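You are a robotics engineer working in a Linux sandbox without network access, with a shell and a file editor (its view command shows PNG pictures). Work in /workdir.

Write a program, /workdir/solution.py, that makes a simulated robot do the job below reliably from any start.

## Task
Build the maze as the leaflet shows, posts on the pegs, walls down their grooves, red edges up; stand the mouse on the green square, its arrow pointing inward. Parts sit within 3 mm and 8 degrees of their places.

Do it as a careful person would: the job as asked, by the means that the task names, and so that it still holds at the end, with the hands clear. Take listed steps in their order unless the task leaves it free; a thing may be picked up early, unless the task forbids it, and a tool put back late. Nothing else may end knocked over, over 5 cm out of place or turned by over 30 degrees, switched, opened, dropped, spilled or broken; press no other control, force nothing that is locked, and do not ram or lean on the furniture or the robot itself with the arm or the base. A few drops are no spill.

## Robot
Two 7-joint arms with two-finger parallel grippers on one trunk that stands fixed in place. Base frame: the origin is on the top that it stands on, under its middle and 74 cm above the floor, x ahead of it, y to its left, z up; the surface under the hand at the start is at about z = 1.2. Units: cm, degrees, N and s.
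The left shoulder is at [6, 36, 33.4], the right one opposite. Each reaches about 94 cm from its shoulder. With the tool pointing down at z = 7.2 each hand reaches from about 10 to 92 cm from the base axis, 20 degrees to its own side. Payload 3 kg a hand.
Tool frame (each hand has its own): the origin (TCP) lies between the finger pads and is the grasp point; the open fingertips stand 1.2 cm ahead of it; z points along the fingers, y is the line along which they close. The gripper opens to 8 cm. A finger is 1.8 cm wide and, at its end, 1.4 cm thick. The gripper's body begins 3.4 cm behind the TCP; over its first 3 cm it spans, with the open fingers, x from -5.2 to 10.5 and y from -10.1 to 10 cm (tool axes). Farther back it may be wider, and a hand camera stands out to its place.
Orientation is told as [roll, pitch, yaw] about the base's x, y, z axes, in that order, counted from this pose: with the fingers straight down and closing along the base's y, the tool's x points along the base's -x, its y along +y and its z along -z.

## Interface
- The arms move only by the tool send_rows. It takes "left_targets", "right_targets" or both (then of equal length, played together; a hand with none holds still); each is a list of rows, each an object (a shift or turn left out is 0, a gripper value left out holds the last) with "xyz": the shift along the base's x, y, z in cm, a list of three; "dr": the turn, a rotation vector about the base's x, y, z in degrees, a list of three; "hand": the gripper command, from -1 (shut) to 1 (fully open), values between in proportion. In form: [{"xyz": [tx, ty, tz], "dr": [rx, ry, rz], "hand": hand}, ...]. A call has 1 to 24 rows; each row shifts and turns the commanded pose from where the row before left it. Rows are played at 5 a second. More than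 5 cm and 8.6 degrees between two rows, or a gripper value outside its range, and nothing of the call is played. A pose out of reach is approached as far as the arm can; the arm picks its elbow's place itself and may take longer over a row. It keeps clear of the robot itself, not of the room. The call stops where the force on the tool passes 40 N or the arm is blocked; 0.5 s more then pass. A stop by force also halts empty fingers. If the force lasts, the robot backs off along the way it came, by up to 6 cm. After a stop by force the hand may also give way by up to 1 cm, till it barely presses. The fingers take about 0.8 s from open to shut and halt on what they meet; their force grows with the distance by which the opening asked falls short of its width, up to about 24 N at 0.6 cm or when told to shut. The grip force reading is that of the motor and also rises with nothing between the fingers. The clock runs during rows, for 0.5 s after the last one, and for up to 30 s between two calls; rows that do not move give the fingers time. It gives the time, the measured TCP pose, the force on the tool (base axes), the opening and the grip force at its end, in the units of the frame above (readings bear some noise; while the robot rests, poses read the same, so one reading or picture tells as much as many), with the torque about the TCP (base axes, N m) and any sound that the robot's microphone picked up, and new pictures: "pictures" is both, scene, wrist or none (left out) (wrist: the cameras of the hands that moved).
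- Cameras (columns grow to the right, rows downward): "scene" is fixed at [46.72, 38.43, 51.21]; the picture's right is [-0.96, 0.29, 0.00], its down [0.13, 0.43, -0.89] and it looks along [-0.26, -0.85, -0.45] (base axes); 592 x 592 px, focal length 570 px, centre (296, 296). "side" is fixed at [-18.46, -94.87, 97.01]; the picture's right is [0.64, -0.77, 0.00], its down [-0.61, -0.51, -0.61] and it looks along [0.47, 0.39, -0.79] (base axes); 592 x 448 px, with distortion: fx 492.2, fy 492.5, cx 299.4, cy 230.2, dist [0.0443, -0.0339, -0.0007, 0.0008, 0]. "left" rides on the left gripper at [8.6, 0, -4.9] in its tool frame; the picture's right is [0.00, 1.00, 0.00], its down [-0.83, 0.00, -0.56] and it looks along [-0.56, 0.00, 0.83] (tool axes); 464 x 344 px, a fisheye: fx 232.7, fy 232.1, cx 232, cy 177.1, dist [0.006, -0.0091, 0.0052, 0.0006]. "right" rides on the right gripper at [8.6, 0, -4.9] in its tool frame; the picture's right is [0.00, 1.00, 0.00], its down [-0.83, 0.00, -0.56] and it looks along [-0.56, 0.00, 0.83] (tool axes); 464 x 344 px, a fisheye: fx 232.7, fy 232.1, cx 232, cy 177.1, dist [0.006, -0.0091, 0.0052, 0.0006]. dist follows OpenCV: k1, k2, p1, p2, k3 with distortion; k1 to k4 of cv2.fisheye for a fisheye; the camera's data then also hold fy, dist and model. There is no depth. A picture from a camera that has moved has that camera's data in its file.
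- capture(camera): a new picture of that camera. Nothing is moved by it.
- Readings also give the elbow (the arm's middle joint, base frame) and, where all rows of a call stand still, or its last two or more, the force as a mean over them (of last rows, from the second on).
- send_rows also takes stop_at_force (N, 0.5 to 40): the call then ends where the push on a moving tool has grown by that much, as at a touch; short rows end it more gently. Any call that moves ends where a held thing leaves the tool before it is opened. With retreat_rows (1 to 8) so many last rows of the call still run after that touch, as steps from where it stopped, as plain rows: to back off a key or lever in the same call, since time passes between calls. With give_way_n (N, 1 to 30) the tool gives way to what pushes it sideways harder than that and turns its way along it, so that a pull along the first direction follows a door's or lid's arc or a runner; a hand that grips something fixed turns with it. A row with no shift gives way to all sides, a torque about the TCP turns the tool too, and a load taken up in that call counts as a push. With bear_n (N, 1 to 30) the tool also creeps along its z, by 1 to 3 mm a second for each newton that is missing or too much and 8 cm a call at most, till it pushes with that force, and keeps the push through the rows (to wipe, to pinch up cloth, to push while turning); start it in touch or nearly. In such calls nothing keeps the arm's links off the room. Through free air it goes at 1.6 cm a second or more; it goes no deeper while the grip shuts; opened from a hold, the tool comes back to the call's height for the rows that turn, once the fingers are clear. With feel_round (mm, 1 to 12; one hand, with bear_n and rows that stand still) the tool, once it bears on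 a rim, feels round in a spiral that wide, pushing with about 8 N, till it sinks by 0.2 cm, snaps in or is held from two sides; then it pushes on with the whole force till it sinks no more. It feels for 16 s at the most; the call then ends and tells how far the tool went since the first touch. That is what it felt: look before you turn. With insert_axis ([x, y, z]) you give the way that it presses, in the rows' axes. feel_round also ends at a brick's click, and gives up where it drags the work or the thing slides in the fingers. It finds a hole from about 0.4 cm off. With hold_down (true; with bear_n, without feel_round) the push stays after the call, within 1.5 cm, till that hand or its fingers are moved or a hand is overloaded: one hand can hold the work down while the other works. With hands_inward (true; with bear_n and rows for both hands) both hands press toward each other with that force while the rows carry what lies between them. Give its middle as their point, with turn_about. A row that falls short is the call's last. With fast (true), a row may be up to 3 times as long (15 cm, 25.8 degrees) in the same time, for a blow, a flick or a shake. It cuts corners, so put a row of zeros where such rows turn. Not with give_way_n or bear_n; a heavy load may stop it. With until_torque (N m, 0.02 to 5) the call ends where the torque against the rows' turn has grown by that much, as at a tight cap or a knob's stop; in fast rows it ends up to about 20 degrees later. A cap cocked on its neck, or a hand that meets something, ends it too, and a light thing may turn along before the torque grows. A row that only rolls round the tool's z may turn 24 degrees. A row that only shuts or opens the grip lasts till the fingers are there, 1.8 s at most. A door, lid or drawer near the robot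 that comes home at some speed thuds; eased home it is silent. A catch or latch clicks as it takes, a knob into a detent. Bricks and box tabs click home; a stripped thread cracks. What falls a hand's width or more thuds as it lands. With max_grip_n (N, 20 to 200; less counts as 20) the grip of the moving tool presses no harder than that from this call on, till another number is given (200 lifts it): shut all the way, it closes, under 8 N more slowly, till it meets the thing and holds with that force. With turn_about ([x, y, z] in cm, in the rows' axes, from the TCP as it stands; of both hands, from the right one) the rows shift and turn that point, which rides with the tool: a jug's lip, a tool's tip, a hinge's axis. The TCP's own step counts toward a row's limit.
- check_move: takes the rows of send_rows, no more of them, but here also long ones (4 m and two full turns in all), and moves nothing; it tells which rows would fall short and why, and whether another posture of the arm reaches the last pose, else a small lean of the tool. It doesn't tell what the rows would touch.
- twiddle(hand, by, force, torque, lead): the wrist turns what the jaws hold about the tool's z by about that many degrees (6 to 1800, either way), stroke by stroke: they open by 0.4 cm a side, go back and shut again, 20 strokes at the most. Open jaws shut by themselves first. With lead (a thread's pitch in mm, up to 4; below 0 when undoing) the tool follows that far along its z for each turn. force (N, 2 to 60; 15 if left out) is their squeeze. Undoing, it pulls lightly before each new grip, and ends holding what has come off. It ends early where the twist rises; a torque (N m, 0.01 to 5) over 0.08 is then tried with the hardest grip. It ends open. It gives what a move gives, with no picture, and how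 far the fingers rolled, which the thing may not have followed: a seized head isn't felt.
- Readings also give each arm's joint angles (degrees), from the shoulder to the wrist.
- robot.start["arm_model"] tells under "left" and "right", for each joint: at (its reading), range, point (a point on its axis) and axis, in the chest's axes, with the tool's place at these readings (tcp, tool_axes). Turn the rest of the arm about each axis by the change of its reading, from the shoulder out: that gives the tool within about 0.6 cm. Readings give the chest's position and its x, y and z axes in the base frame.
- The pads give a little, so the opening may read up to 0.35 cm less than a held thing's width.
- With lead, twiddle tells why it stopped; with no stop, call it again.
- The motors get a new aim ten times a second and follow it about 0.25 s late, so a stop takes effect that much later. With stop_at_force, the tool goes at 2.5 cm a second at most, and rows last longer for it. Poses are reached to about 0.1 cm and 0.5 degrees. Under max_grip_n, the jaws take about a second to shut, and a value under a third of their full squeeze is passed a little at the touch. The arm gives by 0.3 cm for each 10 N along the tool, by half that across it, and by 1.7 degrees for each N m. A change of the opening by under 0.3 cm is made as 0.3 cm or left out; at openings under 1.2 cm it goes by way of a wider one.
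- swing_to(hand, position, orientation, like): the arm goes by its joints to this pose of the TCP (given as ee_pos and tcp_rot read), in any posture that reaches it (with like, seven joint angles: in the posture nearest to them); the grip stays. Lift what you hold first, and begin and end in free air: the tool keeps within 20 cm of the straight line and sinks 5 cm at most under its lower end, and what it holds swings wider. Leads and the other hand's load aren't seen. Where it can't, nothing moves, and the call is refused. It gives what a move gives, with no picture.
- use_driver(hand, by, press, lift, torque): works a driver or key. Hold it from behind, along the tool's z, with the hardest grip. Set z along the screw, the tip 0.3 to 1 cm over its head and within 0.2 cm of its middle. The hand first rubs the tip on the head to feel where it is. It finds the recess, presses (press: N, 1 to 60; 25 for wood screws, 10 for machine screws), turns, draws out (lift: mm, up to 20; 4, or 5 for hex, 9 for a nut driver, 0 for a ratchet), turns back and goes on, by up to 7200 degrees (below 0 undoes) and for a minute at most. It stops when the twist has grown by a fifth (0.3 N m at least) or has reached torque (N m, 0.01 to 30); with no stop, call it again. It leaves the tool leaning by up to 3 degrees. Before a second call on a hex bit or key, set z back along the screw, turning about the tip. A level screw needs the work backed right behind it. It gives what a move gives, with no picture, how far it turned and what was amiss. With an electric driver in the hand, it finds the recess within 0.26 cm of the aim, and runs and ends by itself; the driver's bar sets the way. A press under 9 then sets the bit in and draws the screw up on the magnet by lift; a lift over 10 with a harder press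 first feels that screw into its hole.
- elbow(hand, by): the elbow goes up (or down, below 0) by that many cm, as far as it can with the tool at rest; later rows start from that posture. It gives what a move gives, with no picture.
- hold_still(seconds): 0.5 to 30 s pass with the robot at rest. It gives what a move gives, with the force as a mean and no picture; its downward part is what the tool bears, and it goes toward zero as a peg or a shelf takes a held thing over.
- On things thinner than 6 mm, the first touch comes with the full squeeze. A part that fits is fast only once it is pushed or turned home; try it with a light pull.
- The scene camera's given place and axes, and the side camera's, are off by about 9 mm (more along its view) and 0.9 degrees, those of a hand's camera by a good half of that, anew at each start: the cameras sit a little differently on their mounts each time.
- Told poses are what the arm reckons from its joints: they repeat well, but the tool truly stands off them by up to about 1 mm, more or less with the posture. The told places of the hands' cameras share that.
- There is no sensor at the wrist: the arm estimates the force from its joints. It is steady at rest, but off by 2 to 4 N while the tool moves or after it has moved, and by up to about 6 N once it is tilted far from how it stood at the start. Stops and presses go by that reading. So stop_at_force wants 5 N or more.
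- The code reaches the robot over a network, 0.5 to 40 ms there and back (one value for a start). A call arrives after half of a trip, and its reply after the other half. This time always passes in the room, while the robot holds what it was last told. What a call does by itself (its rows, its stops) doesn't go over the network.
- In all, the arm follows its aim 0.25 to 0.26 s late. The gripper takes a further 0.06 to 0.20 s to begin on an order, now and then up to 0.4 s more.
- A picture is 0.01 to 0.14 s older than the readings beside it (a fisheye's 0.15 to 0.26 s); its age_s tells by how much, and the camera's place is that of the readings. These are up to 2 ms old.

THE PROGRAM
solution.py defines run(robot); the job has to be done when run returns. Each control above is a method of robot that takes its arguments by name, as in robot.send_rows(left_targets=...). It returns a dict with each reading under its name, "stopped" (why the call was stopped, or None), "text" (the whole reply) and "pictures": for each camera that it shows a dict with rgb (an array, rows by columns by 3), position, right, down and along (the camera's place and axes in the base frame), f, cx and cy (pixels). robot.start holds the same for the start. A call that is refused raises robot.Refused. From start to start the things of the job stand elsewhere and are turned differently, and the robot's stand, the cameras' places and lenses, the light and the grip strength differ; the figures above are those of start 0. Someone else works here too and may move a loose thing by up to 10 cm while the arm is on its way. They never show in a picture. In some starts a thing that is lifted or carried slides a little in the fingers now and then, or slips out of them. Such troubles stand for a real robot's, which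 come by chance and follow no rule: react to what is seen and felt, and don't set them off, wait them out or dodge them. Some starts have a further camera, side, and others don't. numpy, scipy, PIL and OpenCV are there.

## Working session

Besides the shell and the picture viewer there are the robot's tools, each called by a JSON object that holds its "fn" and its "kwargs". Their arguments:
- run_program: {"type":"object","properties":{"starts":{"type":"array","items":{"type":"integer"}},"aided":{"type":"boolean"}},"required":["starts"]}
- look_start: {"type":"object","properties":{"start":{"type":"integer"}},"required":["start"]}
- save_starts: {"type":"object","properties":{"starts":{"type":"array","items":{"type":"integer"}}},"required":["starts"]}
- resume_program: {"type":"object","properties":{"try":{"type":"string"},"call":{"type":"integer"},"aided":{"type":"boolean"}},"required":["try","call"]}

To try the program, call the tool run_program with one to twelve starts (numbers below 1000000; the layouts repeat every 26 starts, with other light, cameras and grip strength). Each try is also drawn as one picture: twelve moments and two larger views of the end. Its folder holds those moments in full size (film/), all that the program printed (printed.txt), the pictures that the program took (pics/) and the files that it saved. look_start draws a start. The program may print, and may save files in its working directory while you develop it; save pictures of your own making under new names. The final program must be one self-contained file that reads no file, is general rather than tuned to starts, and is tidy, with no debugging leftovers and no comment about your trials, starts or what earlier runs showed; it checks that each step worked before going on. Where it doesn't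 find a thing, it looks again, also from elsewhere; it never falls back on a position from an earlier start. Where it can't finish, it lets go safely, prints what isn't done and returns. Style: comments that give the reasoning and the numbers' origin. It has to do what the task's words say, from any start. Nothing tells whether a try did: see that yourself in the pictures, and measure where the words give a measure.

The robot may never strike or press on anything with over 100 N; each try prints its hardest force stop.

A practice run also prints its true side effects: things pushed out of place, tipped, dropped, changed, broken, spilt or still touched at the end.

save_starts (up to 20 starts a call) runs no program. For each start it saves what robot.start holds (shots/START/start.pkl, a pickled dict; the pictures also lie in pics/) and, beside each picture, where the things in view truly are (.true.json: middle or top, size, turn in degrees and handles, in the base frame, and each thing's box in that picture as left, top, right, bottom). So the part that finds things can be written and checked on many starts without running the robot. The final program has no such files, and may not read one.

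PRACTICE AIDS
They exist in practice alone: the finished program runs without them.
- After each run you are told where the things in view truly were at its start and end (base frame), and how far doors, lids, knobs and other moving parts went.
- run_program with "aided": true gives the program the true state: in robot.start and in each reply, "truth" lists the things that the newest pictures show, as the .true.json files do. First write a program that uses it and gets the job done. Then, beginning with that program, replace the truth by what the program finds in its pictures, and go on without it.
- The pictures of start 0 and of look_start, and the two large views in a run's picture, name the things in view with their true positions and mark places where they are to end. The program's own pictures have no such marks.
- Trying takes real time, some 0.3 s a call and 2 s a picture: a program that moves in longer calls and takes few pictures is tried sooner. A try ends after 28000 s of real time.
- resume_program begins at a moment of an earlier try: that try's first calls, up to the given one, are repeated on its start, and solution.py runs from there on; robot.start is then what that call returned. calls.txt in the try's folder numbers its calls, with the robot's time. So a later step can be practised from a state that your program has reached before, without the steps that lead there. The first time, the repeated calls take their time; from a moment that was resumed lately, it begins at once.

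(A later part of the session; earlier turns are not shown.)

```bash
cd /workdir && cat src/70_survey.py
```

```text
# ---------------------------------------------------------------------------
# Getting to know the bench
# ---------------------------------------------------------------------------

ALOFT = FLOOR + HEIGHT + 4  # a hand that is not at work on the table stays this high
LOOK_DOWN = pose(np.array([Y, X, -Z]).T)  # a camera that looks straight down, as it does from an unturned hand


class Surveyor:
    """Moves the arms about and keeps the room's picture up to date."""

    def __init__(self, robot):
        self.arms = [Arm(robot, 'right'), Arm(robot, 'left')]
        self.room = Room(self.arms)
        self.sightings = []  # (arm, its tool's pose, the board's pose in its camera's frame)
        self.hints = []      # places where a part was last, before it fell or vanished

    def other(self, arm):
        return self.arms[arm is self.arms[0]]

    def space(self, arm, without=()):
        """The arm's free space once the other arm is parked."""
        return Space(self.room, arm, self.room.parked(self.other(arm)), without)

    def travel(self, arm, postures):
        """Swings to the nearest of these postures that there is a way to."""
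        space = Space(self.room, arm, self.other(arm).joints)
        goals = sorted(postures, key=lambda goal: norm(goal - arm.joints))
        for attempt in range(6):
            # The robot may refuse a leg that seems clear: then another goal is tried, and a roundabout way.
            freedom = 0.05 if arm.held and attempt < 4 else 0
            way = space.route(arm.joints, goals[5 * attempt % len(goals)], arm.shape(), attempt // 2 % 2 * attempt, freedom)
            if way and all(map(arm.swing, way)):
                return
        raise Failed(f'no clear way for the {arm.side} arm')

    def is_parked(self, arm):
        return np.abs(arm.joints - self.room.parked(arm)).max() < 12

    def park(self, arm):
        if not self.is_parked(arm):
            self.travel(arm, [self.room.parked(arm)])

    def go(self, arm, postures):
        self.park(self.other(arm))
        self.travel(arm, postures)

    def outlooks(self, arm, point, distance, headings=range(0, 360, 30), leans=(0, 17, 34)):
        """The ways to look down at a point, as (cost, the tool's pose, postures), best first."""
        space, found = self.space(arm), []
        for heading, lean in itertools.product(headings, leans):
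            tool = flat(*point[:2], heading) @ turn('y', -lean) @ shift(z=distance) @ LOOK_DOWN @ inv(arm.mount)
            cost, postures = space.descent([tool], arm.shape(), least=ALOFT)
            if cost < np.inf:
                found.append((cost + lean / 30 + norm(postures - arm.joints).min() / 100, tool, postures))
        return sorted(found, key=lambda option: option[0])

    def look_from(self, arm, postures):
        if arm.held is None and arm.opening > 4:
            arm.jaws(2)  # open fingers hide more
        self.go(arm, postures)
        return arm.look()

    # -- the board and the cameras --

    def locate_board(self):
        """Looks along the bench till the board shows."""
        for arm in self.arms:
            # Up and back is away from the leaflet and the wall behind it, wherever they are.
            x, _, z = arm.tool[:3, 3]
            arm.move(shift(x=min(50 - x, 0), z=max(38 - z, 0)) @ arm.tool, 4)
        right, left = self.arms
        for arm, y in ((right, -25), (right, -45), (right, 0), (left, 25), (left, 0)):
            for _, _, postures in self.outlooks(arm, (BOARD_AHEAD, y), 48)[:1]:
                with contextlib.suppress(Failed):
                    view = self.look_from(arm, postures)
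                    self.room.board = find_board(view)
                if self.room.board is not None:
                    self.record(arm, view, self.room.board)
                    return arm
        raise Failed('the board is not to be seen')

    def record(self, arm, view, board):
        """Takes in a sighting of the board and works out anew where the board is and how the cameras sit."""
        self.sightings.append((arm, view.tool, inv(view.camera) @ board))
        guess = self.room.board

        def unpack(x):
            return (flat(guess[0, 3] + x[0], guess[1, 3] + x[1], yaw_of(guess) + x[2]),
                    {each: each.told_mount @ twist(six) for each, six in zip(self.arms, x[3:].reshape(2, 6))})

        def misses(x):
            # Told poses agree to about 0.04 cm and 0.1 degrees; a mount is off by about 0.6 cm and 0.6 degrees.
            found, mounts = unpack(x)
            return np.concatenate([untwist(inv(found) @ tool @ mounts[each] @ seen) / np.repeat([0.04, 0.1], 3)
                                   for each, tool, seen in self.sightings] + [x[3:] / 0.6])

        start = np.concatenate([np.zeros(3)] + [untwist(inv(each.told_mount) @ each.mount) for each in self.arms])
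        result = least_squares(misses, start, loss='soft_l1', f_scale=2)
        self.room.board, mounts = unpack(result.x)
        note('adjust', untwist(self.room.board).round(3), result.x[3:].round(3), result.fun[-18:-12].round(1)) #DEV
        for each in self.arms:
            each.mount = mounts[each]
        view.mount = arm.mount

    def calibrated(self, arm):
        return sum(each is arm for each, _, _ in self.sightings) >= 3

    def calibrate(self, arm):
        """Three sightings of the board with the hand turned well apart fix a camera's mount."""
        tried = [tool for each, tool, _ in self.sightings if each is arm]
        while not self.calibrated(arm):
            middle = self.room.board[:2, 3]
            nearer = (arm.shoulder[:2] - middle) * max(1 - 65 / norm(arm.shoulder[:2] - middle), 0)
            options = [(tool, postures) for _, tool, postures in self.outlooks(arm, middle + nearer, 32, leans=(17, 34) if tried else (0, 17))
                       if all(norm(untwist(inv(old) @ tool)[3:]) > 55 for old in tried)]
            if not options:
                raise Failed(f'the {arm.side} camera cannot be calibrated')
            tried.append(options[0][0])
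            with contextlib.suppress(Failed):
                view = self.look_from(arm, options[0][1])
                board = find_board(view)
                if board is None:
                    board = self.sight_board(arm, view, reach=6)
                if board is not None:
                    self.record(arm, view, board)

    def sight_board(self, arm, view, reach=3, near=np.eye(4)):
        """The board's pose as this picture shows it, best around a place on the board; or None."""
        blockers = self.room.blockers(arm) + self.room.things()[1:]
        spread = np.repeat([0.1, 0.15], 3) * reach / 3
        frame, share = fit([view], moved(BOARD_EDGES, inv(near)), self.room.board @ near, spread, (reach, 3, 2, 2), blockers)
        note('sight board', round(share, 2), untwist(inv(self.room.board @ near) @ frame).round(3)) #DEV
        return frame @ inv(near) if share > 0.55 else None

    def locate_leaflet(self, arm):
        for _, tool, postures in self.outlooks(arm, self.room.board[:2, 3] + (12, 0), 40, headings=(0, -20, 20), leans=(34,)):
            with contextlib.suppress(Failed):
                view = self.look_from(arm, postures)
                board = self.sight_board(arm, view)
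                if board is not None:
                    self.record(arm, view, board)
                self.room.leaflet = find_leaflet(view, self.room.board)
            if self.room.leaflet is not None:
                return

    # -- the loose parts --

    def observe(self, arm, view):
        """Brings the list of standing loose parts up to date with a picture."""
        room, eye, blockers = self.room, view.camera[:3, 3], self.room.blockers(arm)
        built = Boxes(box_of(slot[0], room.board @ seat(slot)) for slot in RIM + room.built)

        def steep(point):  # the steeper the view, the better it tells a place
            return norm(point[:2] - eye[:2]) < 1.5 * eye[2]

        found = find_standing(view, 0, lambda point: steep(point) and room.on_table(point), blockers, room.caps())
        if self.missing():
            found += find_standing(view, FLOOR, lambda point: steep(point) and room.on_board(point) and built.distance(point + Z) > 0.7,
                                   blockers, room.caps())
        unseen = [part for part in room.loose if part.standing]
        for kind, frame in found:
            distance = norm(frame[:3, 3] - eye)
            # Two parts cannot overlap, so a wall that does is the known one, shifted along its length.
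            known = [part for part in unseen if part.kind == kind and (
                apart(part.frame, frame) < 1.5 or Boxes(solids(kind, frame)).distance(apply(part.frame, CLOUD[kind])).min() < -0.4)]
            if not known:
                room.loose.append(Loose(kind, frame, distance))
                note('new', kind, frame[:3, 3].round(1), round(yaw_of(frame))) #DEV
                continue
            part = known[0]
            unseen.remove(part)
            if distance < part.seen_from + 5 or apart(part.frame, frame) > distance / 40:
                part.frame, part.seen_from = nearest_alike(kind, frame, part.frame), distance
        for part in unseen:
            # Even in a glare its top keeps a tint of over 10.
            marks = apply(part.frame, [(BLOCK_AT * (part.kind == 'mouse'), y, TALL[part.kind]) for y in (-0.5, 0, 0.5)])
            if (steep(part.middle) and view.shows(outline(part.kind, part.frame), blockers + room.things([part])[1:]).all()
                    and view.sample(view.tint, view.project(marks)[None]).max() < 10):
                self.lose(part)

    def lose(self, part):
        note('gone', part.kind, part.middle.round(1)) #DEV
        self.room.loose.remove(part)
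        self.hints.append(part.middle)

    def missing(self):
        """How many of the parts still needed are not known to be anywhere."""
        needed = [slot[0] for step in LEAFLET for slot in step if slot not in self.room.built]
        known = [part.kind for part in self.room.loose] + [arm.held.kind for arm in self.arms if arm.held]
        return sum(max(needed.count(kind) - known.count(kind), 0) for kind in HALF)

    def handicap(self, arm):
        """What it costs to get an arm ready."""
        return 0.6 * (not self.is_parked(self.other(arm))) + 0.8 * (not self.calibrated(arm))

    def looks_at(self, point, distance):
        """Pictures of a point from above, the handiest first, each from well off the others; as (arm, view)."""
        options = [(cost + self.handicap(arm), arm, tool, postures) for arm in self.arms
                   for cost, tool, postures in self.outlooks(arm, point, distance)]
        eyes, faults = [], 0
        for _, arm, tool, postures in sorted(options, key=lambda option: option[0]):
            eye = (tool @ arm.mount)[:3, 3]
            if faults < 3 and all(norm(eye - other) > 0.4 * distance for other in eyes):
                eyes.append(eye)
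                try:
                    self.calibrate(arm)
                    view = self.look_from(arm, postures)
                except Failed:
                    faults += 1
                    continue
                board = self.sight_board(arm, view) if distance > 35 else None
                if board is not None:
                    self.record(arm, view, board)
                self.observe(arm, view)
                yield arm, view

    def oddities(self, view, blockers):
        """The places on the bench where a picture shows something unknown of a part's size, the largest first."""
        room, eye = self.room, view.camera[:3, 3]
        signs = strange(view, room.things()[1:] + blockers)
        found = []
        for frame, length, width in view.patches(np.kron(signs > 0, np.ones((2, 2))), FLOOR + 0.6):
            point = frame[:3, 3] + (FLOOR + 0.6) * Z
            if (0.6 < width < 9 and 1.2 < length < 16 and norm(point[:2] - eye[:2]) < eye[2]
                    and (room.on_table(point) or room.on_board(point)) and room.off_feet(point) > -0.5):
                found.append((length * width, point))
        return [point for _, point in sorted(found, key=lambda each: -each[0])]

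    def inspect(self, point):
        """Finds out what lies at a place, from up to four sides."""
        views = []
        for arm, view in itertools.islice(self.looks_at(point, 21), 4):
            if not views:
                near = [odd for odd in self.oddities(view, self.room.blockers(arm)) if norm(odd - point) < 5]
                if not near or not self.missing():
                    return
                point = near[0]
            views.append(view)
        if len(views) > 1:
            blockers = MAST + [self.room.easel()]
            dump('fallen', views, point, self.room.floor(point), self.room.things(), blockers) #DEV
            found = find_fallen(views, point, self.room.floor(point), self.room.things(), blockers)
            if found:
                self.room.loose.append(Loose(*found))

    def search(self):
        """Looks over the bench, from ever more places, till all parts are found. Where there
        are hints it begins with them, and also follows up whatever may be a fallen part."""
        x, y = self.room.board[:2, 3]
        hints, self.hints, inspected = self.hints, [], []
        places = ([(point, 30) for point in hints] + [((x, y + side), 42) for side in (-33, 33)]
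                  + [((x + ahead, y + side), 36) for ahead, side in ((-20, 30), (-20, -30), (-20, 0), (14, 36), (14, -36), (0, 0))]
                  + [((x + ahead, y + side), 28) for ahead in (-26, -6, 16) for side in (-48, -28, -9, 9, 28, 48)])
        for point, distance in places:
            if not self.missing():
                break
            for arm, view in itertools.islice(self.looks_at(point, distance), 1):
                if hints:
                    self.follow_up(view, self.room.blockers(arm), inspected)
        self.hints = []

    def follow_up(self, view, blockers, inspected):
        """Inspects a picture's oddities, each twice at the most: one patch may be two parts that touch."""
        def visits(point):
            return sum(norm(point - old) < 2 for old in inspected)

        for _ in range(3):
            point = min(self.oddities(view, blockers), key=visits, default=None) if self.missing() else None
            if point is not None and visits(point) < 2:
                inspected.append(point)
                self.inspect(point)
```

```bash
cd /workdir && cat src/80_plan.py
```

```text
# ---------------------------------------------------------------------------
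# Grips
# ---------------------------------------------------------------------------

HOVER = 6.5  # over a grip's pose: a held part's foot then passes 1.7 cm over the rim
SLACK = 0.7  # how much wider than a part the fingers open to let it go
STAND_OFF = 15.0  # how far from the part a hand begins and ends a handover


def tip_depth(tilt, roll=0):
    """How far the lowest corner of a pad lies under the TCP."""
    return 1.2 * np.cos(np.radians(tilt)) + 0.9 * abs(np.sin(np.radians(tilt))) + abs(roll) / 20


@functools.cache
def on_its_tips(tilt, roll):
    """The pose of a tool that stands on the lowest corners of its shut fingers."""
    tool = turn('x', roll) @ turn('y', tilt) @ DOWN
    corners = apply(tool, list(itertools.product((-0.9, 0.9), (-1.4, 1.4), (1.2,))))
    return pose(place=-corners[corners[:, 2] < corners[:, 2].min() + 0.01].mean(0)) @ tool


class Grip:
    """How a hand holds a part. The TCP is at base in the part's frame, whose y is the line on
    which the fingers close; the hand is tilted about that line (above 0 the camera goes up).
    Where nothing else reaches, it may come rolled and skewed; the closing pads then turn
    the part to suit them. up is upward in the part's frame."""

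    def __init__(self, kind, base, tilt=0, roll=0, skew=0, cost=0, up=Z):
        self.kind, self.base, self.upright = kind, base, base[2, 2] > 0.99
        # A hand is tilted far to reach in beside an arm's base, so it comes and goes on a slant.
        self.out = up + 0.6 * (tilt > 30) * (base @ turn('z', skew))[:3, 0]
        self.skewed = skew != 0
        self.holding = base @ turn('y', tilt) @ DOWN
        coming = base @ turn('z', skew) @ turn('x', roll) @ turn('y', tilt) @ DOWN
        low, high = self.between(self.holding, (0,), 0)
        self.width = high - low
        # The fingers pass the part with 0.5 cm to spare, all the way down.
        low, high = self.between(coming, np.arange(0, HEIGHT, 0.6), 0.25)
        self.coming, self.opening = coming @ shift(y=(low + high) / 2), high - low + 1.0
        self.cost = cost + abs(tilt) / 30 + abs(roll) / 15 + abs(skew) / 20
        self.name = (base[:3, 3].round(1).tolist(), base[:3, 1].round().tolist(), round(tilt), round(roll), round(skew)) #DEV

    def between(self, tool, heights, margin):
        """From where to where along the closing line the part lies in the fingers' way; backward if nowhere."""
        x, y, z = np.vstack([apply(inv(pose(place=height * self.out) @ tool), CLOUD[self.kind]) for height in heights]).T
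        met = y[(np.abs(x) < 0.9 + margin) & (z < 1.2 + margin)]
        return met.min(initial=8), met.max(initial=-8)


def upright_grip(kind, offset, tilt, roll=0, skew=0):
    """The pads cover the upper half of a post or wall; a little less where the box on the hand's back comes low."""
    return Grip(kind, shift(offset, 0, 2.8 + max(tilt - 40, 0) / 100), tilt, roll, skew, abs(offset) / 3)


def mouse_grips(tilt, roll=0, skew=0):
    """By its block from before and behind, by its wheels, or from nose to tail."""
    return [Grip('mouse', flat(x, 0, side + flip, clear + tip_depth(tilt, roll)), tilt, roll, skew, cost) for flip in (0, 180)
            for x, clear, side, cost in ((BLOCK_AT, 0.9, 90, 0), (BLOCK_AT, 0.5, 0, 0.3), (0, 0.17, 90, 1.5))]


def by_cost(grips):
    return sorted((grip for grip in grips if grip.width > 0.5 and grip.opening <= 8), key=lambda grip: grip.cost)


@functools.cache
def fine_grips(kind):
    """Those that are exact enough to build with."""
    tilts = (0, 12, -10, 24)
    if kind == 'mouse':
        return by_cost(grip for tilt in tilts for grip in mouse_grips(tilt))
    if kind == 'post':
        return by_cost(upright_grip(kind, 0, tilt) for tilt in tilts)
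    # A wall right before an arm's base can be put in only from the side, held by its very end.
    sideways = [(3, 36), (3.6, 48), (3.9, 60)]
    return by_cost(upright_grip(kind, *each) for each in list(itertools.product((0, 1.8, -1.8, 3), tilts)) + sideways)


@functools.cache
def rough_grips(kind):
    """All those that will do to move an upright part to a handier place."""
    dice, tilts = np.random.default_rng(0), (0, 12, -10, 24, -22, 36, 48, 60)
    if kind == 'mouse':
        return by_cost(grip for each in itertools.product(tilts, (0, 12, -12), (0, 18, -18)) for grip in mouse_grips(*each))
    # Tilted far, the pads reach 1.5 cm past the TCP, which may then stay short of the part.
    offsets, short, most = ((0, 1.8, -1.8, 3, -3, 3.9, -3.9), 4.4, 48) if kind == 'wall' else ((0,), 1.1, 35)
    square = list(itertools.product(offsets, tilts))
    slanted = [(*each, dice.choice((0, dice.uniform(-26, 26))), dice.uniform(-most, most)) for each in square * 28]
    # With so little of it between them, pads that come much askew squeeze the part out.
    shallow = itertools.product((short,), (48, 60), (0,), range(-18, 19, 3))
    return by_cost(upright_grip(kind, *each) for each in itertools.chain(square, slanted, shallow))


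def fallen_grips(kind, frame):
    """Grips for a part that lies anyhow: across each of its axes that is about level, as deep as may be."""
    up, grips, points = frame[2, :3], [], CLOUD[kind]
    if kind == 'mouse':
        # By its wheels, either way; its tapered nose gives a hold only from above or below.
        wheels = points[np.abs(points[:, 0] - BLOCK_AT) < BLOCK_HALF]
        lines, shares = [(Y, AXLE, wheels, 2), (Z, AXLE, wheels, 2)] + [(X, NONE, points, 3)] * int(abs(up[2]) > 0.85), (0,)
    else:
        lines, shares = [(axis, HEIGHT / 2 * Z, points, 2) for axis in (X, Y, Z)[kind == 'wall':]], (0, 0.55, -0.55, 0.8, -0.8)
    for (axis, middle, body, cost), sign in itertools.product(lines, (1, -1)):
        if abs(axis @ up) > 0.75:
            continue
        along = np.cross(sign * axis, up) / norm(np.cross(axis, up))
        level = pose(np.array([along, sign * axis, np.cross(along, sign * axis)]).T, middle)
        x, _, z = apply(inv(level), body).T
        slope = np.degrees(np.arcsin(sign * axis @ up))
        rolls = (0, 14, -14) if abs(slope) < 8 else (0, -slope / 2, -slope)
        for share, tilt, roll, depth in itertools.product(shares, (0, 20, -16, 36), rolls, (2, 1.4, 0.83, 0.6)):
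            offset = share * x.max()
            height = z[np.abs(x - offset) < 0.6].max() - depth + tip_depth(tilt)
            grips.append(Grip(kind, level @ shift(offset, 0, height), tilt, roll, 0, cost + 2.5 * max(1.4 - depth, 0) + abs(share), up))
    return by_cost(grips)


@functools.lru_cache(500)
def taking_grips(given):
    """The upright grips by which the other hand can take over a part that one holds by the given grip, as (cost, grip)."""
    found, kind, tilts = [], given.kind, (0, 15, 30, -12, -24)
    # 0.3 cm higher than for building, which leaves the other fingers room on a post.
    grips = ([grip for tilt in tilts for grip in mouse_grips(tilt)] if kind == 'mouse' else
             [Grip(kind, turn('z', angle) @ shift(offset, 0, 3.1), tilt, cost=abs(offset) / 3) for tilt in tilts
              for offset in ((1.8, -1.8, 3, -3, 0) if kind == 'wall' else (0,)) for angle in ALIKE[kind]])
    for grip in grips:
        moments = ([((given.holding, given.width), (shift(z=back) @ grip.holding, grip.opening + 1)) for back in (0, 1.5, 4, 8)]
                   + [((given.holding @ shift(z=-back), given.width + SLACK), (grip.holding, grip.width)) for back in (0, 1.5, 4, 8)])
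        gap = np.inf
        for moment in moments:
            gap = min(gap, hands_apart(*moment)) if gap > 0.2 else 0
        if gap > 0.2:
            found.append((grip.cost / 2 + 3 * max(0.9 - gap, 0), grip))
    return sorted(found, key=lambda each: each[0])


# ---------------------------------------------------------------------------
# Choosing a part, an arm and a grip
# ---------------------------------------------------------------------------

class Way:
    """A straight way down for a hand that stands at tool in a part's frame, upright or along out in that
    frame. Of the part's like poses it takes the one that suits the arm best; it may have to end short of it."""

    def __init__(self, space, frame, tool, opening, turns=(0,), shorts=(0,), out=None):
        self.arm, self.cost, self.frame, self.postures, self.short = space.arm, np.inf, frame, [], 0
        for short, angle in itertools.product(shorts, turns):
            if short < self.cost:
                turned = frame @ turn('z', angle)
                up = Z if out is None else turned[:3, :3] @ out
                cost, postures = space.descent([pose(place=height * up) @ turned @ tool for height in (short, HOVER / 2, HOVER)], self.arm.hand(opening))
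                if cost + short < self.cost:
                    self.cost, self.frame, self.postures, self.short = cost + short, turned, postures, short
        self.end = shift(z=self.short) @ self.frame @ tool


class Move:
    """What is done next with a part. The hand goes down the way fetch. With a grip it takes the part,
    to a slot if there is a way bring; without one it makes a stroke, from beside the part or on its top."""

    def __init__(self, cost=np.inf, part=None, fetch=None, grip=None, bring=None, stroke=None, beside=False):
        self.cost, self.part, self.fetch, self.grip, self.bring = cost, part, fetch, grip, bring
        self.stroke, self.beside = stroke, beside


class Planner(Surveyor):

    def way_to_part(self, space, part, grip):
        turns = ALIKE[part.kind] if part.upright else (0,)
        if grip.skewed:
            swung = apply(grip.coming @ inv(grip.holding), outline(part.kind, np.eye(4)))
            turns = [angle for angle in turns if self.room.off_feet(apply(part.frame @ turn('z', angle), swung)) > 0.3]
        return Way(space, part.frame, grip.coming, grip.opening, turns, out=grip.out)

    def way_to_slot(self, space, slot, tool, width):
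        # A wall that is well in its grooves may be let go early; it slides down by itself.
        return Way(space, self.room.board @ seat(slot), tool, width + SLACK, ALIKE[slot[0]], (0, 0.8, 1.4, 2.0) if slot[0] == 'wall' else (0,))

    def direct(self, slot, parts, without=(), known=None):
        """The cheapest move of one of these parts straight into a slot. The ways to the slot are kept in known."""
        best, known = Move(), {} if known is None else known
        parts = [part for part in parts if part.upright and part.kind == slot[0]]
        for arm in sorted(self.arms, key=self.handicap):
            space = self.space(arm, without)
            for grip in fine_grips(slot[0]):
                cost = self.handicap(arm) + grip.cost
                if cost >= best.cost or not parts:
                    break
                if (arm, grip) not in known:
                    known[arm, grip] = self.way_to_slot(space, slot, grip.holding, grip.width)
                bring = known[arm, grip]
                for part in parts:
                    if cost + bring.cost < best.cost:
                        fetch = self.way_to_part(space, part, grip)
                        if cost + bring.cost + fetch.cost < best.cost:
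                            best = Move(cost + bring.cost + fetch.cost, part, fetch, grip, bring)
        return best

    def pick(self, parts, without=(), ceiling=np.inf):
        """The cheapest way to take up one of these parts at all; the search ends at a ceiling of the cost."""
        best = Move(ceiling)
        for part in parts:
            grips = rough_grips(part.kind) if part.upright else fallen_grips(part.kind, part.frame)
            for arm in self.arms:
                space = self.space(arm, without)
                for grip in grips:
                    cost = self.handicap(arm) + grip.cost
                    if cost >= best.cost:
                        break
                    fetch = self.way_to_part(space, part, grip)
                    cost += fetch.cost
                    if cost < best.cost and not grip.upright:
                        # What the other hand cannot take over will have to be laid down and taken again.
                        cost += min((each for each, _ in taking_grips(grip)), default=6)
                    if cost < best.cost:
                        best = Move(cost, part, fetch, grip)
        return best

    def touch(self, part, points, stroke=NONE, beside=False):
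        """The cheapest way to bring the tips of the shut fingers to one of these points, on a part's
        top or beside it, and to make a stroke from there. The earlier points are preferred."""
        best = Move()
        spaces = [(self.space(arm, [] if beside else [part]), self.space(arm, [part])) for arm in self.arms]
        yaws = np.degrees(np.arctan2(stroke[1], stroke[0])) + np.arange(0, 360, 90 if beside else 30)
        for roll, tilt, (rank, point), (first, later), yaw in itertools.product((0, 15, -15), (0, 20, 40, 50, 60), enumerate(points), spaces, yaws):
            cost, ways, worst = self.handicap(first.arm) + (tilt / 28) ** 2 + abs(roll) / 7 + rank / 4, [], 0
            for place in np.linspace(point, point + stroke, 1 + int(np.ceil(norm(stroke) / 1.5))):
                if cost + worst < best.cost:
                    ways.append(Way(later if ways else first, flat(*place[:2], yaw, place[2]), on_its_tips(tilt, roll), 0))
                    worst = max(worst, ways[-1].cost)
            if cost + worst < best.cost:
                best = Move(cost + worst, part, ways[0], stroke=stroke, beside=beside)
        return best

    def slides(self, part):
        """The shifts that a part is free to make on its floor, as (cost, shift); the roomier their end the better."""
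        room, options, on_board = self.room, [], self.room.on_board(part.middle)
        around = Boxes(room.things([part])[int(on_board):] + room.blockers())
        bodies = Boxes(MAST + [room.easel()] + [(shift(*foot), (-7, -7, 0), (7, 7, 30)) for foot in room.feet])
        points = apply(part.frame, CLOUD[part.kind][::5])

        def gap(slide):
            return min(around.distance(points + slide).min(), room.off_feet(points + slide) - 0.3)

        least = min(gap(NONE), 0.2) - 0.1
        for heading in np.arange(0, 360, 11.25):
            ahead = apply(turn('z', yaw_of(part.frame) + heading), X)
            # A standing wall is so narrow that it topples if it is dragged more than about 25 degrees off its line.
            across = abs(part.frame[:3, 1] @ ahead) * (part.upright and part.kind == 'wall')
            for length in itertools.takewhile(lambda length: gap(length * ahead) > least, np.arange(0.5, 12.5, 0.5)):
                end = part.middle + length * ahead
                if length in (1.5, 3, 5, 8, 12) and (room.on_board(end) if on_board else room.on_table(end)):
                    roominess = min(gap(length * ahead), 4) + min(bodies.distance(end), 15) / 3
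                    options.append((length / 10 + (10 if across > 0.42 else 3 * across) - roominess, length * ahead))
        return sorted(options, key=lambda option: option[0])

    def strokes(self, part):
        """The moves that make a part slide, the most promising first, as (move, the part's pose after it)."""
        points, floor = apply(part.frame, CLOUD[part.kind]), self.room.floor(part.middle)
        # Dragged, it follows best if pressed in its middle; of a wall only an end may be within reach.
        spots = apply(part.frame, [(x, 0, TALL[part.kind] / 2) for x in {'post': (0,), 'wall': (0, 2, -2, 3.6, -3.6), 'mouse': (BLOCK_AT,)}[part.kind]])
        tops = [np.r_[spot[:2], points[norm(points[:, :2] - spot[:2]) < 0.9, 2].max()] for spot in spots]
        for cost, slide in self.slides(part)[:40]:
            # A push from behind is surer. The tips come down 2.1 cm from the part, 0.7 cm clear of it.
            ahead = slide / norm(slide)
            behind = part.middle + (((points - part.middle) @ ahead).min() - 2.1) * ahead
            starts = [np.r_[(behind + aside * np.cross(Z, ahead))[:2], floor + height]
                      for height in ((0.3, 1.7) if points[:, 2].max() > floor + 3 else (0.3,)) for aside in (0, 0.5, -0.5)]
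            move = self.touch(part, starts, slide + 0.7 * ahead, beside=True)
            if not move.part:
                move, cost = self.touch(part, tops, slide), cost + 2
            if move.part:
                move.cost += cost
                yield move, laid_flat(part.kind, pose(place=slide) @ part.frame, floor)

    def shoving(self, part):
        """A stroke that gets a part out of a tight place: to where it can be taken, or else to where it has more room."""
        best = Move()
        for move, frame in itertools.islice(self.strokes(part), 8):
            if move.cost < best.cost:
                there = Loose(part.kind, frame)
                onward = self.pick([there], [part], min(best.cost - move.cost, 6 if there.upright else 16))
                move.cost += onward.cost if onward.part else 20
                best = min(best, move, key=lambda each: each.cost)
        return best

    def moves(self, slot):
        """Moves toward filling a slot, in the order of preference; some may be impossible."""
        room = self.room
        parts = [part for part in room.loose if part.kind == slot[0]]
        others = [part for part in room.loose if part.kind != slot[0]]
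        # What has fallen on the board is easiest to get at before more walls stand,
        # and a wall in the open side would fence in what is right before it.
        front = slot[0] == 'wall' and slot[1][1] == slot[2][1] == 0
        strays = [part for part in room.loose if room.on_board(part.middle) or front and apart(part.frame, room.board @ seat(slot)) < 8]
        yield self.direct(slot, [part for part in strays if room.on_board(part.middle)], strays)
        yield self.pick(strays)
        yield from map(self.shoving, strays)
        yield self.direct(slot, parts)
        yield from (self.shoving(part) for part in parts if part.escapes > 3)
        yield self.pick(parts)
        # Parts of other kinds may stand in the way.
        hemmed = self.pick(parts, others).part
        for other in sorted(others, key=lambda other: apart(other.frame, hemmed.frame))[:3] if hemmed else ():
            yield self.pick([other])
        yield from map(self.shoving, parts)

    def order(self, step):
        """A step's slots, those nearest to an arm's base first: the hand has least room there."""
        return sorted(step, key=lambda slot: min(apart(self.room.board @ seat(slot), pose(place=arm.shoulder)) for arm in self.arms))

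    # -- where a held part can go --

    def spots(self):
        """Free places on the table beside and before the board, the roomiest first."""
        things = Boxes(self.room.things() + self.room.blockers())
        spots = [self.room.board @ shift(x, y) for x in range(-20, 9, 4) for y in range(-44, 45, 4)]
        spots = [(min(things.distance(spot[:3, 3] + Z), self.room.off_feet(spot[:3, 3])), spot)
                 for spot in spots if self.room.on_table(spot[:3, 3])]
        return [spot for room, spot in sorted(spots, key=lambda each: -each[0]) if room > 5.5]

    def staging(self, arm, rest, slot):
        """The way down to a free spot for the held part, resting at rest; or None. A part
        for the slot should be able to go into it from there."""
        held, space, known, options = arm.held, self.space(arm), {}, []
        for spot in self.spots():
            for yaw in range(0, 360, 45):
                way = Way(space, spot @ turn('z', yaw) @ rest, inv(held.frame), held.width + SLACK)
                if way.cost < np.inf:
                    part = Loose(held.kind, way.frame)
                    onward = self.direct(slot, [part], known=known).cost if part.upright and held.kind == slot[0] else 0
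                    options.append((way.cost + min(onward, 100), way))
            if sum(cost < 100 for cost, _ in options) > 20 or len(options) > 200:
                break
        return min(options, key=lambda option: option[0])[1] if options else None

    def meeting(self, giver):
        """Where the other hand can take over the giver's part: its grip, and the postures
        of the giver and of the taker at STAND_OFF; or None."""
        taker, holding, best = self.other(giver), inv(giver.held.frame), (np.inf, None)
        give_space, take_space = self.space(giver), self.space(taker)
        dice = np.random.default_rng(len(self.room.mishaps))
        for grip_cost, grip in taking_grips(giver.held.grip)[:6]:
            # Both hands point down as well as they can, each from its own side.
            ahead, across = grip.holding[:3, 2] + holding[:3, 2], grip.holding[:3, 2] - holding[:3, 2]
            level = Rotation.align_vectors([np.sign(giver.shoulder[1]) * Y, -Z], [across, ahead + 0.01], [np.inf, 1])[0]
            for _ in range(60):
                middle, askew = dice.uniform((26, -32, 15), (46, 32, 27)), dice.normal(0, (15, 15, 35))
                frame = twist(np.r_[middle, askew]) @ pose(level.as_matrix()) @ shift(z=-HEIGHT / 2)
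                # A part that fell from here would be harder to get off the board than off the table.
                cost = grip_cost + middle[2] / 10 + self.room.on_board(middle) + max(2 * (frame @ holding)[2, 2] + 1, 0)
                give_cost, gives = give_space.descent([frame @ holding @ shift(z=-back) for back in (STAND_OFF, STAND_OFF / 2, 0)], giver.shape(), ALOFT)
                if cost + give_cost < best[0]:
                    line = [frame @ shift(z=back) @ grip.holding for back in (0, STAND_OFF / 2, STAND_OFF)]
                    take_cost, takes = take_space.descent(line, taker.hand(grip.opening), ALOFT)
                    if cost + give_cost + take_cost < best[0]:
                        takes = takes[Space(self.room, taker, gives[0]).link_gaps(takes) > STAND_OFF / 3]
                        if len(takes):
                            best = cost + give_cost + take_cost, (grip, gives[:1], takes)
        note('meeting cost', best[0]) #DEV
        return best[1]
```

```bash
cd /workdir && cat src/90_work.py
```

```text
# ---------------------------------------------------------------------------
# Taking parts up and putting them in
# ---------------------------------------------------------------------------

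ENTRY = {'post': PEG[1], 'wall': HEIGHT, 'mouse': 0.0}  # how high a part's foot is where it meets its peg or grooves
PROBES = [(0, 0), (0, 0), (0, 0.1), (0, -0.1), (0.1, 0), (-0.1, 0)]  # a tongue has about this much play in its groove


class Fitter(Planner):

    def __init__(self, robot):
        super().__init__(robot)
        self.heading = None  # (arm, the tool's pose that it is on its way to)

    def head_for(self, way):
        self.heading = way.arm, way.end
        self.go(way.arm, way.postures)

    def lower(self, arm, tool, height, force):
        """Straight down till the tool is this high over a pose, or is stopped by this force."""
        return arm.move(shift(z=tool[2, 3] + height - arm.tool[2, 3]) @ arm.tool, 0.15, stop_at_force=force)

    def let_go(self, arm, frame):
        """Releases the held part, which is then at frame."""
        held, arm.held = arm.held, None
        part = Loose(held.kind, frame)
        self.room.loose.append(part)
        arm.jaws(arm.opening + SLACK)
        arm.rise(arm.tool[2, 3] + HOVER - 1)
        return part

    # -- taking up --

    def find_again(self, arm, part):
        """A close look at a part and what is round it; someone may have moved it."""
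        view = arm.look()
        self.observe(arm, view)
        if part in self.room.loose:
            blockers = self.room.blockers(arm) + self.room.things([part])[1:]
            frame, share = (fit_standing(view, part.kind, part.frame, self.room.blockers(arm)) if part.standing else
                            fit_fallen([view], part.kind, part.frame, blockers, 0.1))
            note('again', untwist(inv(part.frame) @ frame).round(2), round(share, 2)) #DEV
            if share > (0.5 if part.standing else 0.3):
                part.frame, part.seen_from = frame, norm(frame[:3, 3] - view.camera[:3, 3])
                return
            self.lose(part)
        raise Failed(f'a {part.kind} is no longer where it was')

    def fetch(self, move):
        arm, part, grip = move.fetch.arm, move.part, move.grip
        part.escapes += 1
        self.calibrate(arm)
        arm.jaws(grip.opening)
        self.head_for(move.fetch)
        self.find_again(arm, part)
        frame = nearest_alike(part.kind, part.frame, move.fetch.frame)
        tool, halfway, hover = (frame @ pose(place=height * grip.out) @ grip.coming for height in (0, HOVER / 2, HOVER))
        if apart(frame, move.fetch.frame) > 1.5 or angle_between(frame, move.fetch.frame) > 12:
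            raise Failed(f'the {part.kind} has been moved')
        if self.space(arm).descent([tool, halfway], arm.hand(grip.opening), 0.05, 0.3)[0] == np.inf or not arm.can_reach(tool):
            raise Failed(f'the {part.kind} cannot be taken as planned')
        try:
            # The fingertips may just touch the floor beside a flat part.
            if not arm.move(halfway) or not arm.move(tool, 0.5, stop_at_force=8) and arm.tool[2, 3] > tool[2, 3] + 0.25:
                raise Failed(f'the fingers met something on their way down to a {part.kind}')
            arm.jaws(0)
            # Pads that come askew mostly turn a post to suit them, but they may also catch it by its corners.
            caught = part.kind == 'post' and grip.skewed and grip.width + 0.2 < arm.opening < grip.opening - 0.8
            if abs(arm.opening - grip.width) > 0.4 and not caught:
                arm.jaws(grip.opening)
                raise Failed(f'the fingers did not close on the {part.kind}')
            self.room.loose.remove(part)
            arm.held = Held(grip, grip.width, grip.coming) if caught else Held(grip, arm.opening, grip.holding)
        finally:
            arm.move(hover, 1.5)
        arm.rise(FLOOR + HEIGHT + 1.5 + tool[2, 3] - apply(frame, CLOUD[part.kind])[:, 2].min())

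    def sight_held(self, arm, view):
        """Reads from a picture how a part sits in an arm's fingers by now; tells whether it shows."""
        held = arm.held
        frame, share, slid = fit_held(view, held, arm.tool)
        if share > 0.35:
            held.frame = frame
            if slid:
                held.expected, held.slid = frame, True
        return share > 0.35

    # -- putting in --

    def aim(self, arm, place, height, short):
        """Brings the held part to this height over a place on the board; returns the tool's pose that seats it.

        Part and board are measured in one picture, so the errors of arm and camera cancel."""
        for _ in range(3):
            view = arm.look()
            if not self.sight_held(arm, view):
                raise Failed(f'the {arm.held.kind} does not show in the fingers as it should')
            board = self.sight_board(arm, view, near=place)
            tool = (self.room.board if board is None else board) @ place @ inv(arm.held.frame)
            steady = apart(tool, arm.tool) < 0.4 and angle_between(tool, arm.tool) < 2.5
            line = [shift(z=each) @ tool for each in (short, HOVER / 2)]
            if not steady and self.space(arm).descent(line, arm.hand(arm.held.width + SLACK), 0, 0.3)[0] == np.inf:
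                self.heading = None
                raise Failed(f'the {arm.held.kind} has slid too far in the fingers')
            arm.move(shift(z=height + 1.2 * (not steady)) @ tool)
            if steady:
                return tool
        raise Failed(f'the {arm.held.kind} does not keep still')

    def went_in(self, arm, seated, height):
        """Whether a picture shows the held part level and less than this high over its seat."""
        self.sight_held(arm, arm.look())
        off = untwist(inv(seated) @ arm.tool @ arm.held.frame)
        note('engaged?', off.round(2)) #DEV
        return off[2] < height and norm(off[3:]) < 2.5

    def engage(self, arm, tool, short):
        """Lowers the held post on its peg or wall into its grooves, till it is about short of the tool's
        pose that seats it; tells whether it went in. That pose is returned too, as the part may slide."""
        held, entry = arm.held, ENTRY[arm.held.kind]
        seated = tool @ held.frame
        # Feeling round presses with 8 N, which would swivel a wall that is held off its middle.
        if not self.lower(arm, tool, entry - 0.5, 6) and abs(held.grip.base[0, 3]) < 0.5:
            note('blocked', (arm.tool[:3, 3] - tool[:3, 3]).round(3)) #DEV
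            arm.play_rows([{}], bear_n=8, feel_round=3, insert_axis=[0, 0, -1])
            note('FEEL', (arm.tool[:3, 3] - tool[:3, 3]).round(3)) #DEV
        if not self.went_in(arm, seated, entry - 0.3):
            return False, tool
        tool = seated @ inv(held.frame)
        if arm.tool[2, 3] > tool[2, 3] + short + 0.4:
            self.lower(arm, tool, short + 0.3, 12)
        # A wall that has caught on a post with one end swivels with hardly any force.
        if held.kind == 'wall' and (short or held.slid):
            return self.went_in(arm, seated, short + 0.8), seated @ inv(held.frame)
        return arm.tool[2, 3] < tool[2, 3] + 0.8, tool

    def insert(self, way, slot):
        arm, place, kind = way.arm, inv(self.room.board) @ way.frame, slot[0]
        self.head_for(way)
        for attempt, probe in enumerate(PROBES):
            tool = self.aim(arm, place, ENTRY[kind] + 0.5, way.short)
            doubtful = kind == 'wall' and arm.held.slid
            arm.settle(shift(z=ENTRY[kind] + 0.3) @ tool @ arm.held.frame @ shift(*probe) @ inv(arm.held.frame))
            done, tool = (True, tool) if kind == 'mouse' else self.engage(arm, tool, way.short)
            if done:
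                if not way.short:
                    self.lower(arm, tool, -0.2, 7)
                note('seated', (arm.tool[:3, 3] - tool[:3, 3]).round(3)) #DEV
                felt = arm.tool[2, 3] < tool[2, 3] + 0.15
                return self.confirm(arm, self.let_go(arm, self.room.board @ place), slot, felt)
            arm.rise(tool[2, 3] + ENTRY[kind] + 2)
            if doubtful:
                # One picture tells the place of a wall that has slid only to about 0.4 cm; it is better taken anew.
                self.heading = self.heading if attempt else None
                break
        raise Failed(f'the {kind} does not go in')

    def confirm(self, arm, part, slot, felt):
        """Measures how a released part sits in its slot. It counts as built with 0.05 cm (the free-standing
        mouse with 0.1 cm) and 3 degrees to spare on the task's limits; otherwise it stays a loose part.

        Pegs and grooves leave a part free only to sit high, and a wall also to slant. A picture
        from above tells that poorly, so if the hand has felt the part at its seat, this is tried first."""
        view = arm.look()
        place = nearest_alike(part.kind, seat(slot), inv(self.room.board) @ part.frame)
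        board = self.sight_board(arm, view, near=place)
        there = (self.room.board if board is None else board) @ place
        free = [(0, (0.4, 0.4, 0.02, 0.1, 0.1, 5))]
        seated = [(0, (0.08, 0.05, 0.02, 0.3, 0.3, 1.5))]
        high = [(height, (0.08, 0.05, 0.4, 1, 3, 1.5)) for height in np.linspace(0, HEIGHT, 7)]
        for guesses in [free] if part.kind == 'mouse' else [seated, high] if felt else [high]:
            frame, share = max((fit([view], TOP_EDGES[part.kind], there @ shift(z=height), spread, (6, 4, 3, 2, 2))
                                for height, spread in guesses), key=lambda result: result[1])
            off = untwist(inv(there) @ frame)
            note('result', slot, off.round(2), round(share, 2), felt) #DEV
            if share > 0.45 and norm(off[:3]) < (0.2 if part.kind == 'mouse' else 0.25) and norm(off[3:]) < 5:
                self.room.loose.remove(part)
                self.room.built.append(slot)
                return
        if share > 0.45:
            part.frame = self.room.board @ place @ twist(off)
        else:
            self.lose(part)

    def reach_down(self, arm, tool):
        """Brings the fingers to 0.8 cm over a pose."""
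        if not arm.move(shift(z=0.8) @ tool, 1.0, stop_at_force=8):
            raise Failed('the fingers met something on their way down')

    def press_home(self, part, slot):
        """Presses on a part where it is highest, which also tells its height; the mouse is only looked at again."""
        part.presses += 1
        reach = 2.5 * (part.kind == 'wall' and abs(part.frame[2, 0]) > 0.02) * np.sign(part.frame[2, 0])
        top = apply(part.frame, (reach, 0, TALL[part.kind]))
        top[2] = max(top[2], FLOOR + HEIGHT)
        way = self.touch(part, [top]).fetch
        if way and part.kind != 'mouse':
            home = shift(z=FLOOR + HEIGHT - top[2]) @ way.end
            way.arm.jaws(0)
            self.head_for(way)
            self.reach_down(way.arm, way.end)
            self.lower(way.arm, home, -0.3, 15)
            felt = way.arm.tool[2, 3] < home[2, 3] + 0.2
            way.arm.rise(way.end[2, 3] + HOVER - 2)
            return self.confirm(way.arm, part, slot, felt)
        # Seen from its side, a wall does show its height.
        facing = yaw_of(part.frame) + np.array([90, -90, 60, -60, 120, -120])
        options = [(cost + self.handicap(arm), arm, postures) for arm in self.arms
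                   for cost, _, postures in self.outlooks(arm, part.middle, 24, facing, (34,))]
        for _, arm, postures in sorted(options, key=lambda option: option[0])[:1]:
            self.calibrate(arm)
            self.go(arm, postures)
            self.confirm(arm, part, slot, False)

    # -- putting right --

    def shove(self, move):
        """Pushes a part along, or drags it under the fingertips; then it has to be found anew."""
        arm, part, planned = move.fetch.arm, move.part, move.part.frame
        self.calibrate(arm)
        arm.jaws(0)
        self.head_for(move.fetch)
        self.observe(arm, arm.look())
        if part not in self.room.loose or apart(part.frame, planned) > 0.7:
            raise Failed(f'the {part.kind} has been moved')
        tool = part.frame @ inv(planned) @ move.fetch.end
        self.reach_down(arm, tool)
        self.room.mishaps.append(self.heading)  # if it does not follow, another stroke is tried
        self.lose(part)
        self.lower(arm, tool, 0 if move.beside else -0.6, 6)
        if move.beside:
            arm.move(pose(place=move.stroke) @ tool, 0.4, stop_at_force=10)
            arm.move(pose(place=-0.7 * move.stroke / norm(move.stroke)) @ arm.tool)
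        else:
            # The force reading may be 4 N off.
            arm.play_rows([{}] * 5 + arm.rows_to(pose(place=move.stroke) @ arm.tool, 0.5), bear_n=8, insert_axis=[0, 0, -1])

    def set_down(self, way):
        arm = way.arm
        self.head_for(way)
        view = arm.look()
        self.sight_held(arm, view)
        self.observe(arm, view)
        if Boxes(self.room.things()).distance(apply(way.frame, CLOUD[arm.held.kind][::5])).min() < 0.5:
            raise Failed('the spot is no longer free')
        tool = way.frame @ inv(arm.held.frame)
        if arm.move(shift(z=1.5) @ tool, 1.0, stop_at_force=8):
            self.lower(arm, tool, -0.3, 5)
        if arm.blocked:
            raise Failed(f'the {arm.side} arm was blocked on its way down')
        note('set down', (arm.tool[:3, 3] - tool[:3, 3]).round(3)) #DEV
        self.let_go(arm, way.frame)

    def hand_over(self, giver, grip, gives, takes):
        """The other hand takes the giver's part by its top."""
        taker = self.other(giver)
        self.heading = giver, giver.links(gives)[0][0]
        taker.jaws(grip.opening + 1)
        self.go(giver, gives)
        self.travel(taker, takes)
        try:
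            for back in (6, 3):
                tool = giver.tool @ giver.held.frame @ shift(z=back) @ grip.holding
                if not taker.can_reach(tool) or not taker.move(tool, 1.5, stop_at_force=8):
                    raise Failed('the hands cannot meet')
                view = taker.look()
                giver.read(taker.reading)
                self.sight_held(giver, view)
            tool = giver.tool @ giver.held.frame @ grip.holding
            if hands_apart((giver.tool, giver.opening), (tool, taker.opening)) < 0 or not taker.move(tool, 0.5, stop_at_force=8):
                raise Failed('the hands are in each other\'s way')
            taker.jaws(0)
            if abs(taker.opening - grip.width) > 0.4:
                taker.jaws(grip.opening + 1)
                raise Failed(f'the other hand did not close on the {grip.kind}')
            width, giver.held, taker.held = giver.held.width, None, Held(grip, taker.opening, grip.holding)
            giver.jaws(width + SLACK)
        finally:
            leaving = giver if taker.held else taker
            leaving.move(leaving.tool @ shift(z=-STAND_OFF), 1.5)

    def put_away(self, arm, slot):
        """Gets a held part a step nearer to standing upright on a free spot."""
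        held = arm.held
        way = self.staging(arm, np.eye(4), slot) if held.frame[2, 2] < -0.4 else None
        if not way and held.offers < 3:
            held.offers += 1
            self.calibrate(self.other(arm))
            meeting = self.meeting(arm)
            if meeting:
                return self.hand_over(arm, *meeting)
        way = way or self.staging(arm, laid_flat(held.kind, inv(held.grip.base) @ held.grip.holding @ held.frame), slot)
        if not way:
            raise Failed(f'there is no free spot for the {held.kind}')
        self.set_down(way)


# ---------------------------------------------------------------------------
# The job
# ---------------------------------------------------------------------------

class Builder(Fitter):

    def clear_hands(self):
        """Up into free air, wherever a step has left them."""
        for arm in self.arms:
            arm.rise(ALOFT + 0.5)

    def step(self, slot):
        """Does the next thing that filling a slot calls for."""
        room = self.room
        self.heading = None
        self.clear_hands()
        for arm in self.arms:
            if arm.held:
                note('PUT AWAY', arm.side, arm.held.kind) #DEV
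                return self.put_away(arm, slot)
        if self.hints:
            return self.search()
        for part in room.loose:
            if part.kind == slot[0] and part.frame[2, 2] > 0.95 and apart(part.frame, room.board @ seat(slot)) < 0.5 and part.presses < 2:
                return self.press_home(part, slot)
        move = next((move for move in self.moves(slot) if move.part), None)
        if move is None:
            # Nothing seems possible: look again, and give what went wrong before another chance.
            note('NO PLAN', [(part.kind, part.middle.round(1)) for part in room.loose]) #DEV
            room.mishaps.clear()
            for part in [part for part in room.loose if part.kind == slot[0]]:
                self.lose(part)
            self.hints.append(room.board[:3, 3])
            raise Stuck(f'no {slot[0]} is within reach')
        note('PLAN', slot, move.fetch.arm.side, move.part.kind, move.part.middle.round(1), move.grip.name if move.grip else ('PUSH' if move.beside else 'DRAG', move.stroke.round(1), untwist(move.fetch.end @ DOWN).round(1)), round(move.cost, 2), 'direct short %.1f' % move.bring.short if move.bring else 'relay') #DEV
        if move.grip is None:
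            return self.shove(move)
        self.fetch(move)
        if move.bring:
            self.insert(move.bring, slot)

    def fill(self, slot):
        dead_ends = 0
        for _ in range(40):
            try:
                self.step(slot)
            except Slipped as loss:
                note('LOSS', loss, untwist(loss.frame).round(1)) #DEV
                self.hints.append(loss.frame[:3, 3])
                if self.heading and norm(self.heading[1][:3, 3] - loss.frame[:3, 3]) < HOVER:
                    self.room.mishaps.append(self.heading)  # so near to its place it may have caught on something
            except Stuck:
                dead_ends += 1
                if dead_ends > 2:
                    raise
            except Failed as fault:
                note('FAULT', fault) #DEV
                if self.heading:
                    self.room.mishaps.append(self.heading)
            if slot in self.room.built:
                return
        raise Failed(f'the {slot[0]} would not go in')

    def build(self):
        arm = self.locate_board()
        self.calibrate(arm)
        self.locate_leaflet(arm)
        self.search()
        for step in LEAFLET:
            for slot in self.order(step):
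                self.fill(slot)

    def retire(self):
        """Leaves the hands empty and clear."""
        for arm in self.arms:
            with contextlib.suppress(Failed, Slipped):
                if arm.held:
                    arm.move(shift(z=-arm.tool[2, 3]) @ arm.tool, 0.5, stop_at_force=6)
                    self.let_go(arm, arm.tool @ arm.held.frame)
                self.clear_hands()
                self.park(arm)


def run(robot):
    builder = Builder(robot)
    try:
        builder.build()
    except Exception as fault:  # whatever it was, the hands have to end empty and clear
        import traceback; note(traceback.format_exc()) #DEV
        undone = [slot for step in LEAFLET for slot in step if slot not in builder.room.built]
        print(f'Not finished: {fault}. Still to be put in:', ', '.join(f'{kind} at {places}' for kind, *places in undone))
    builder.retire()
```

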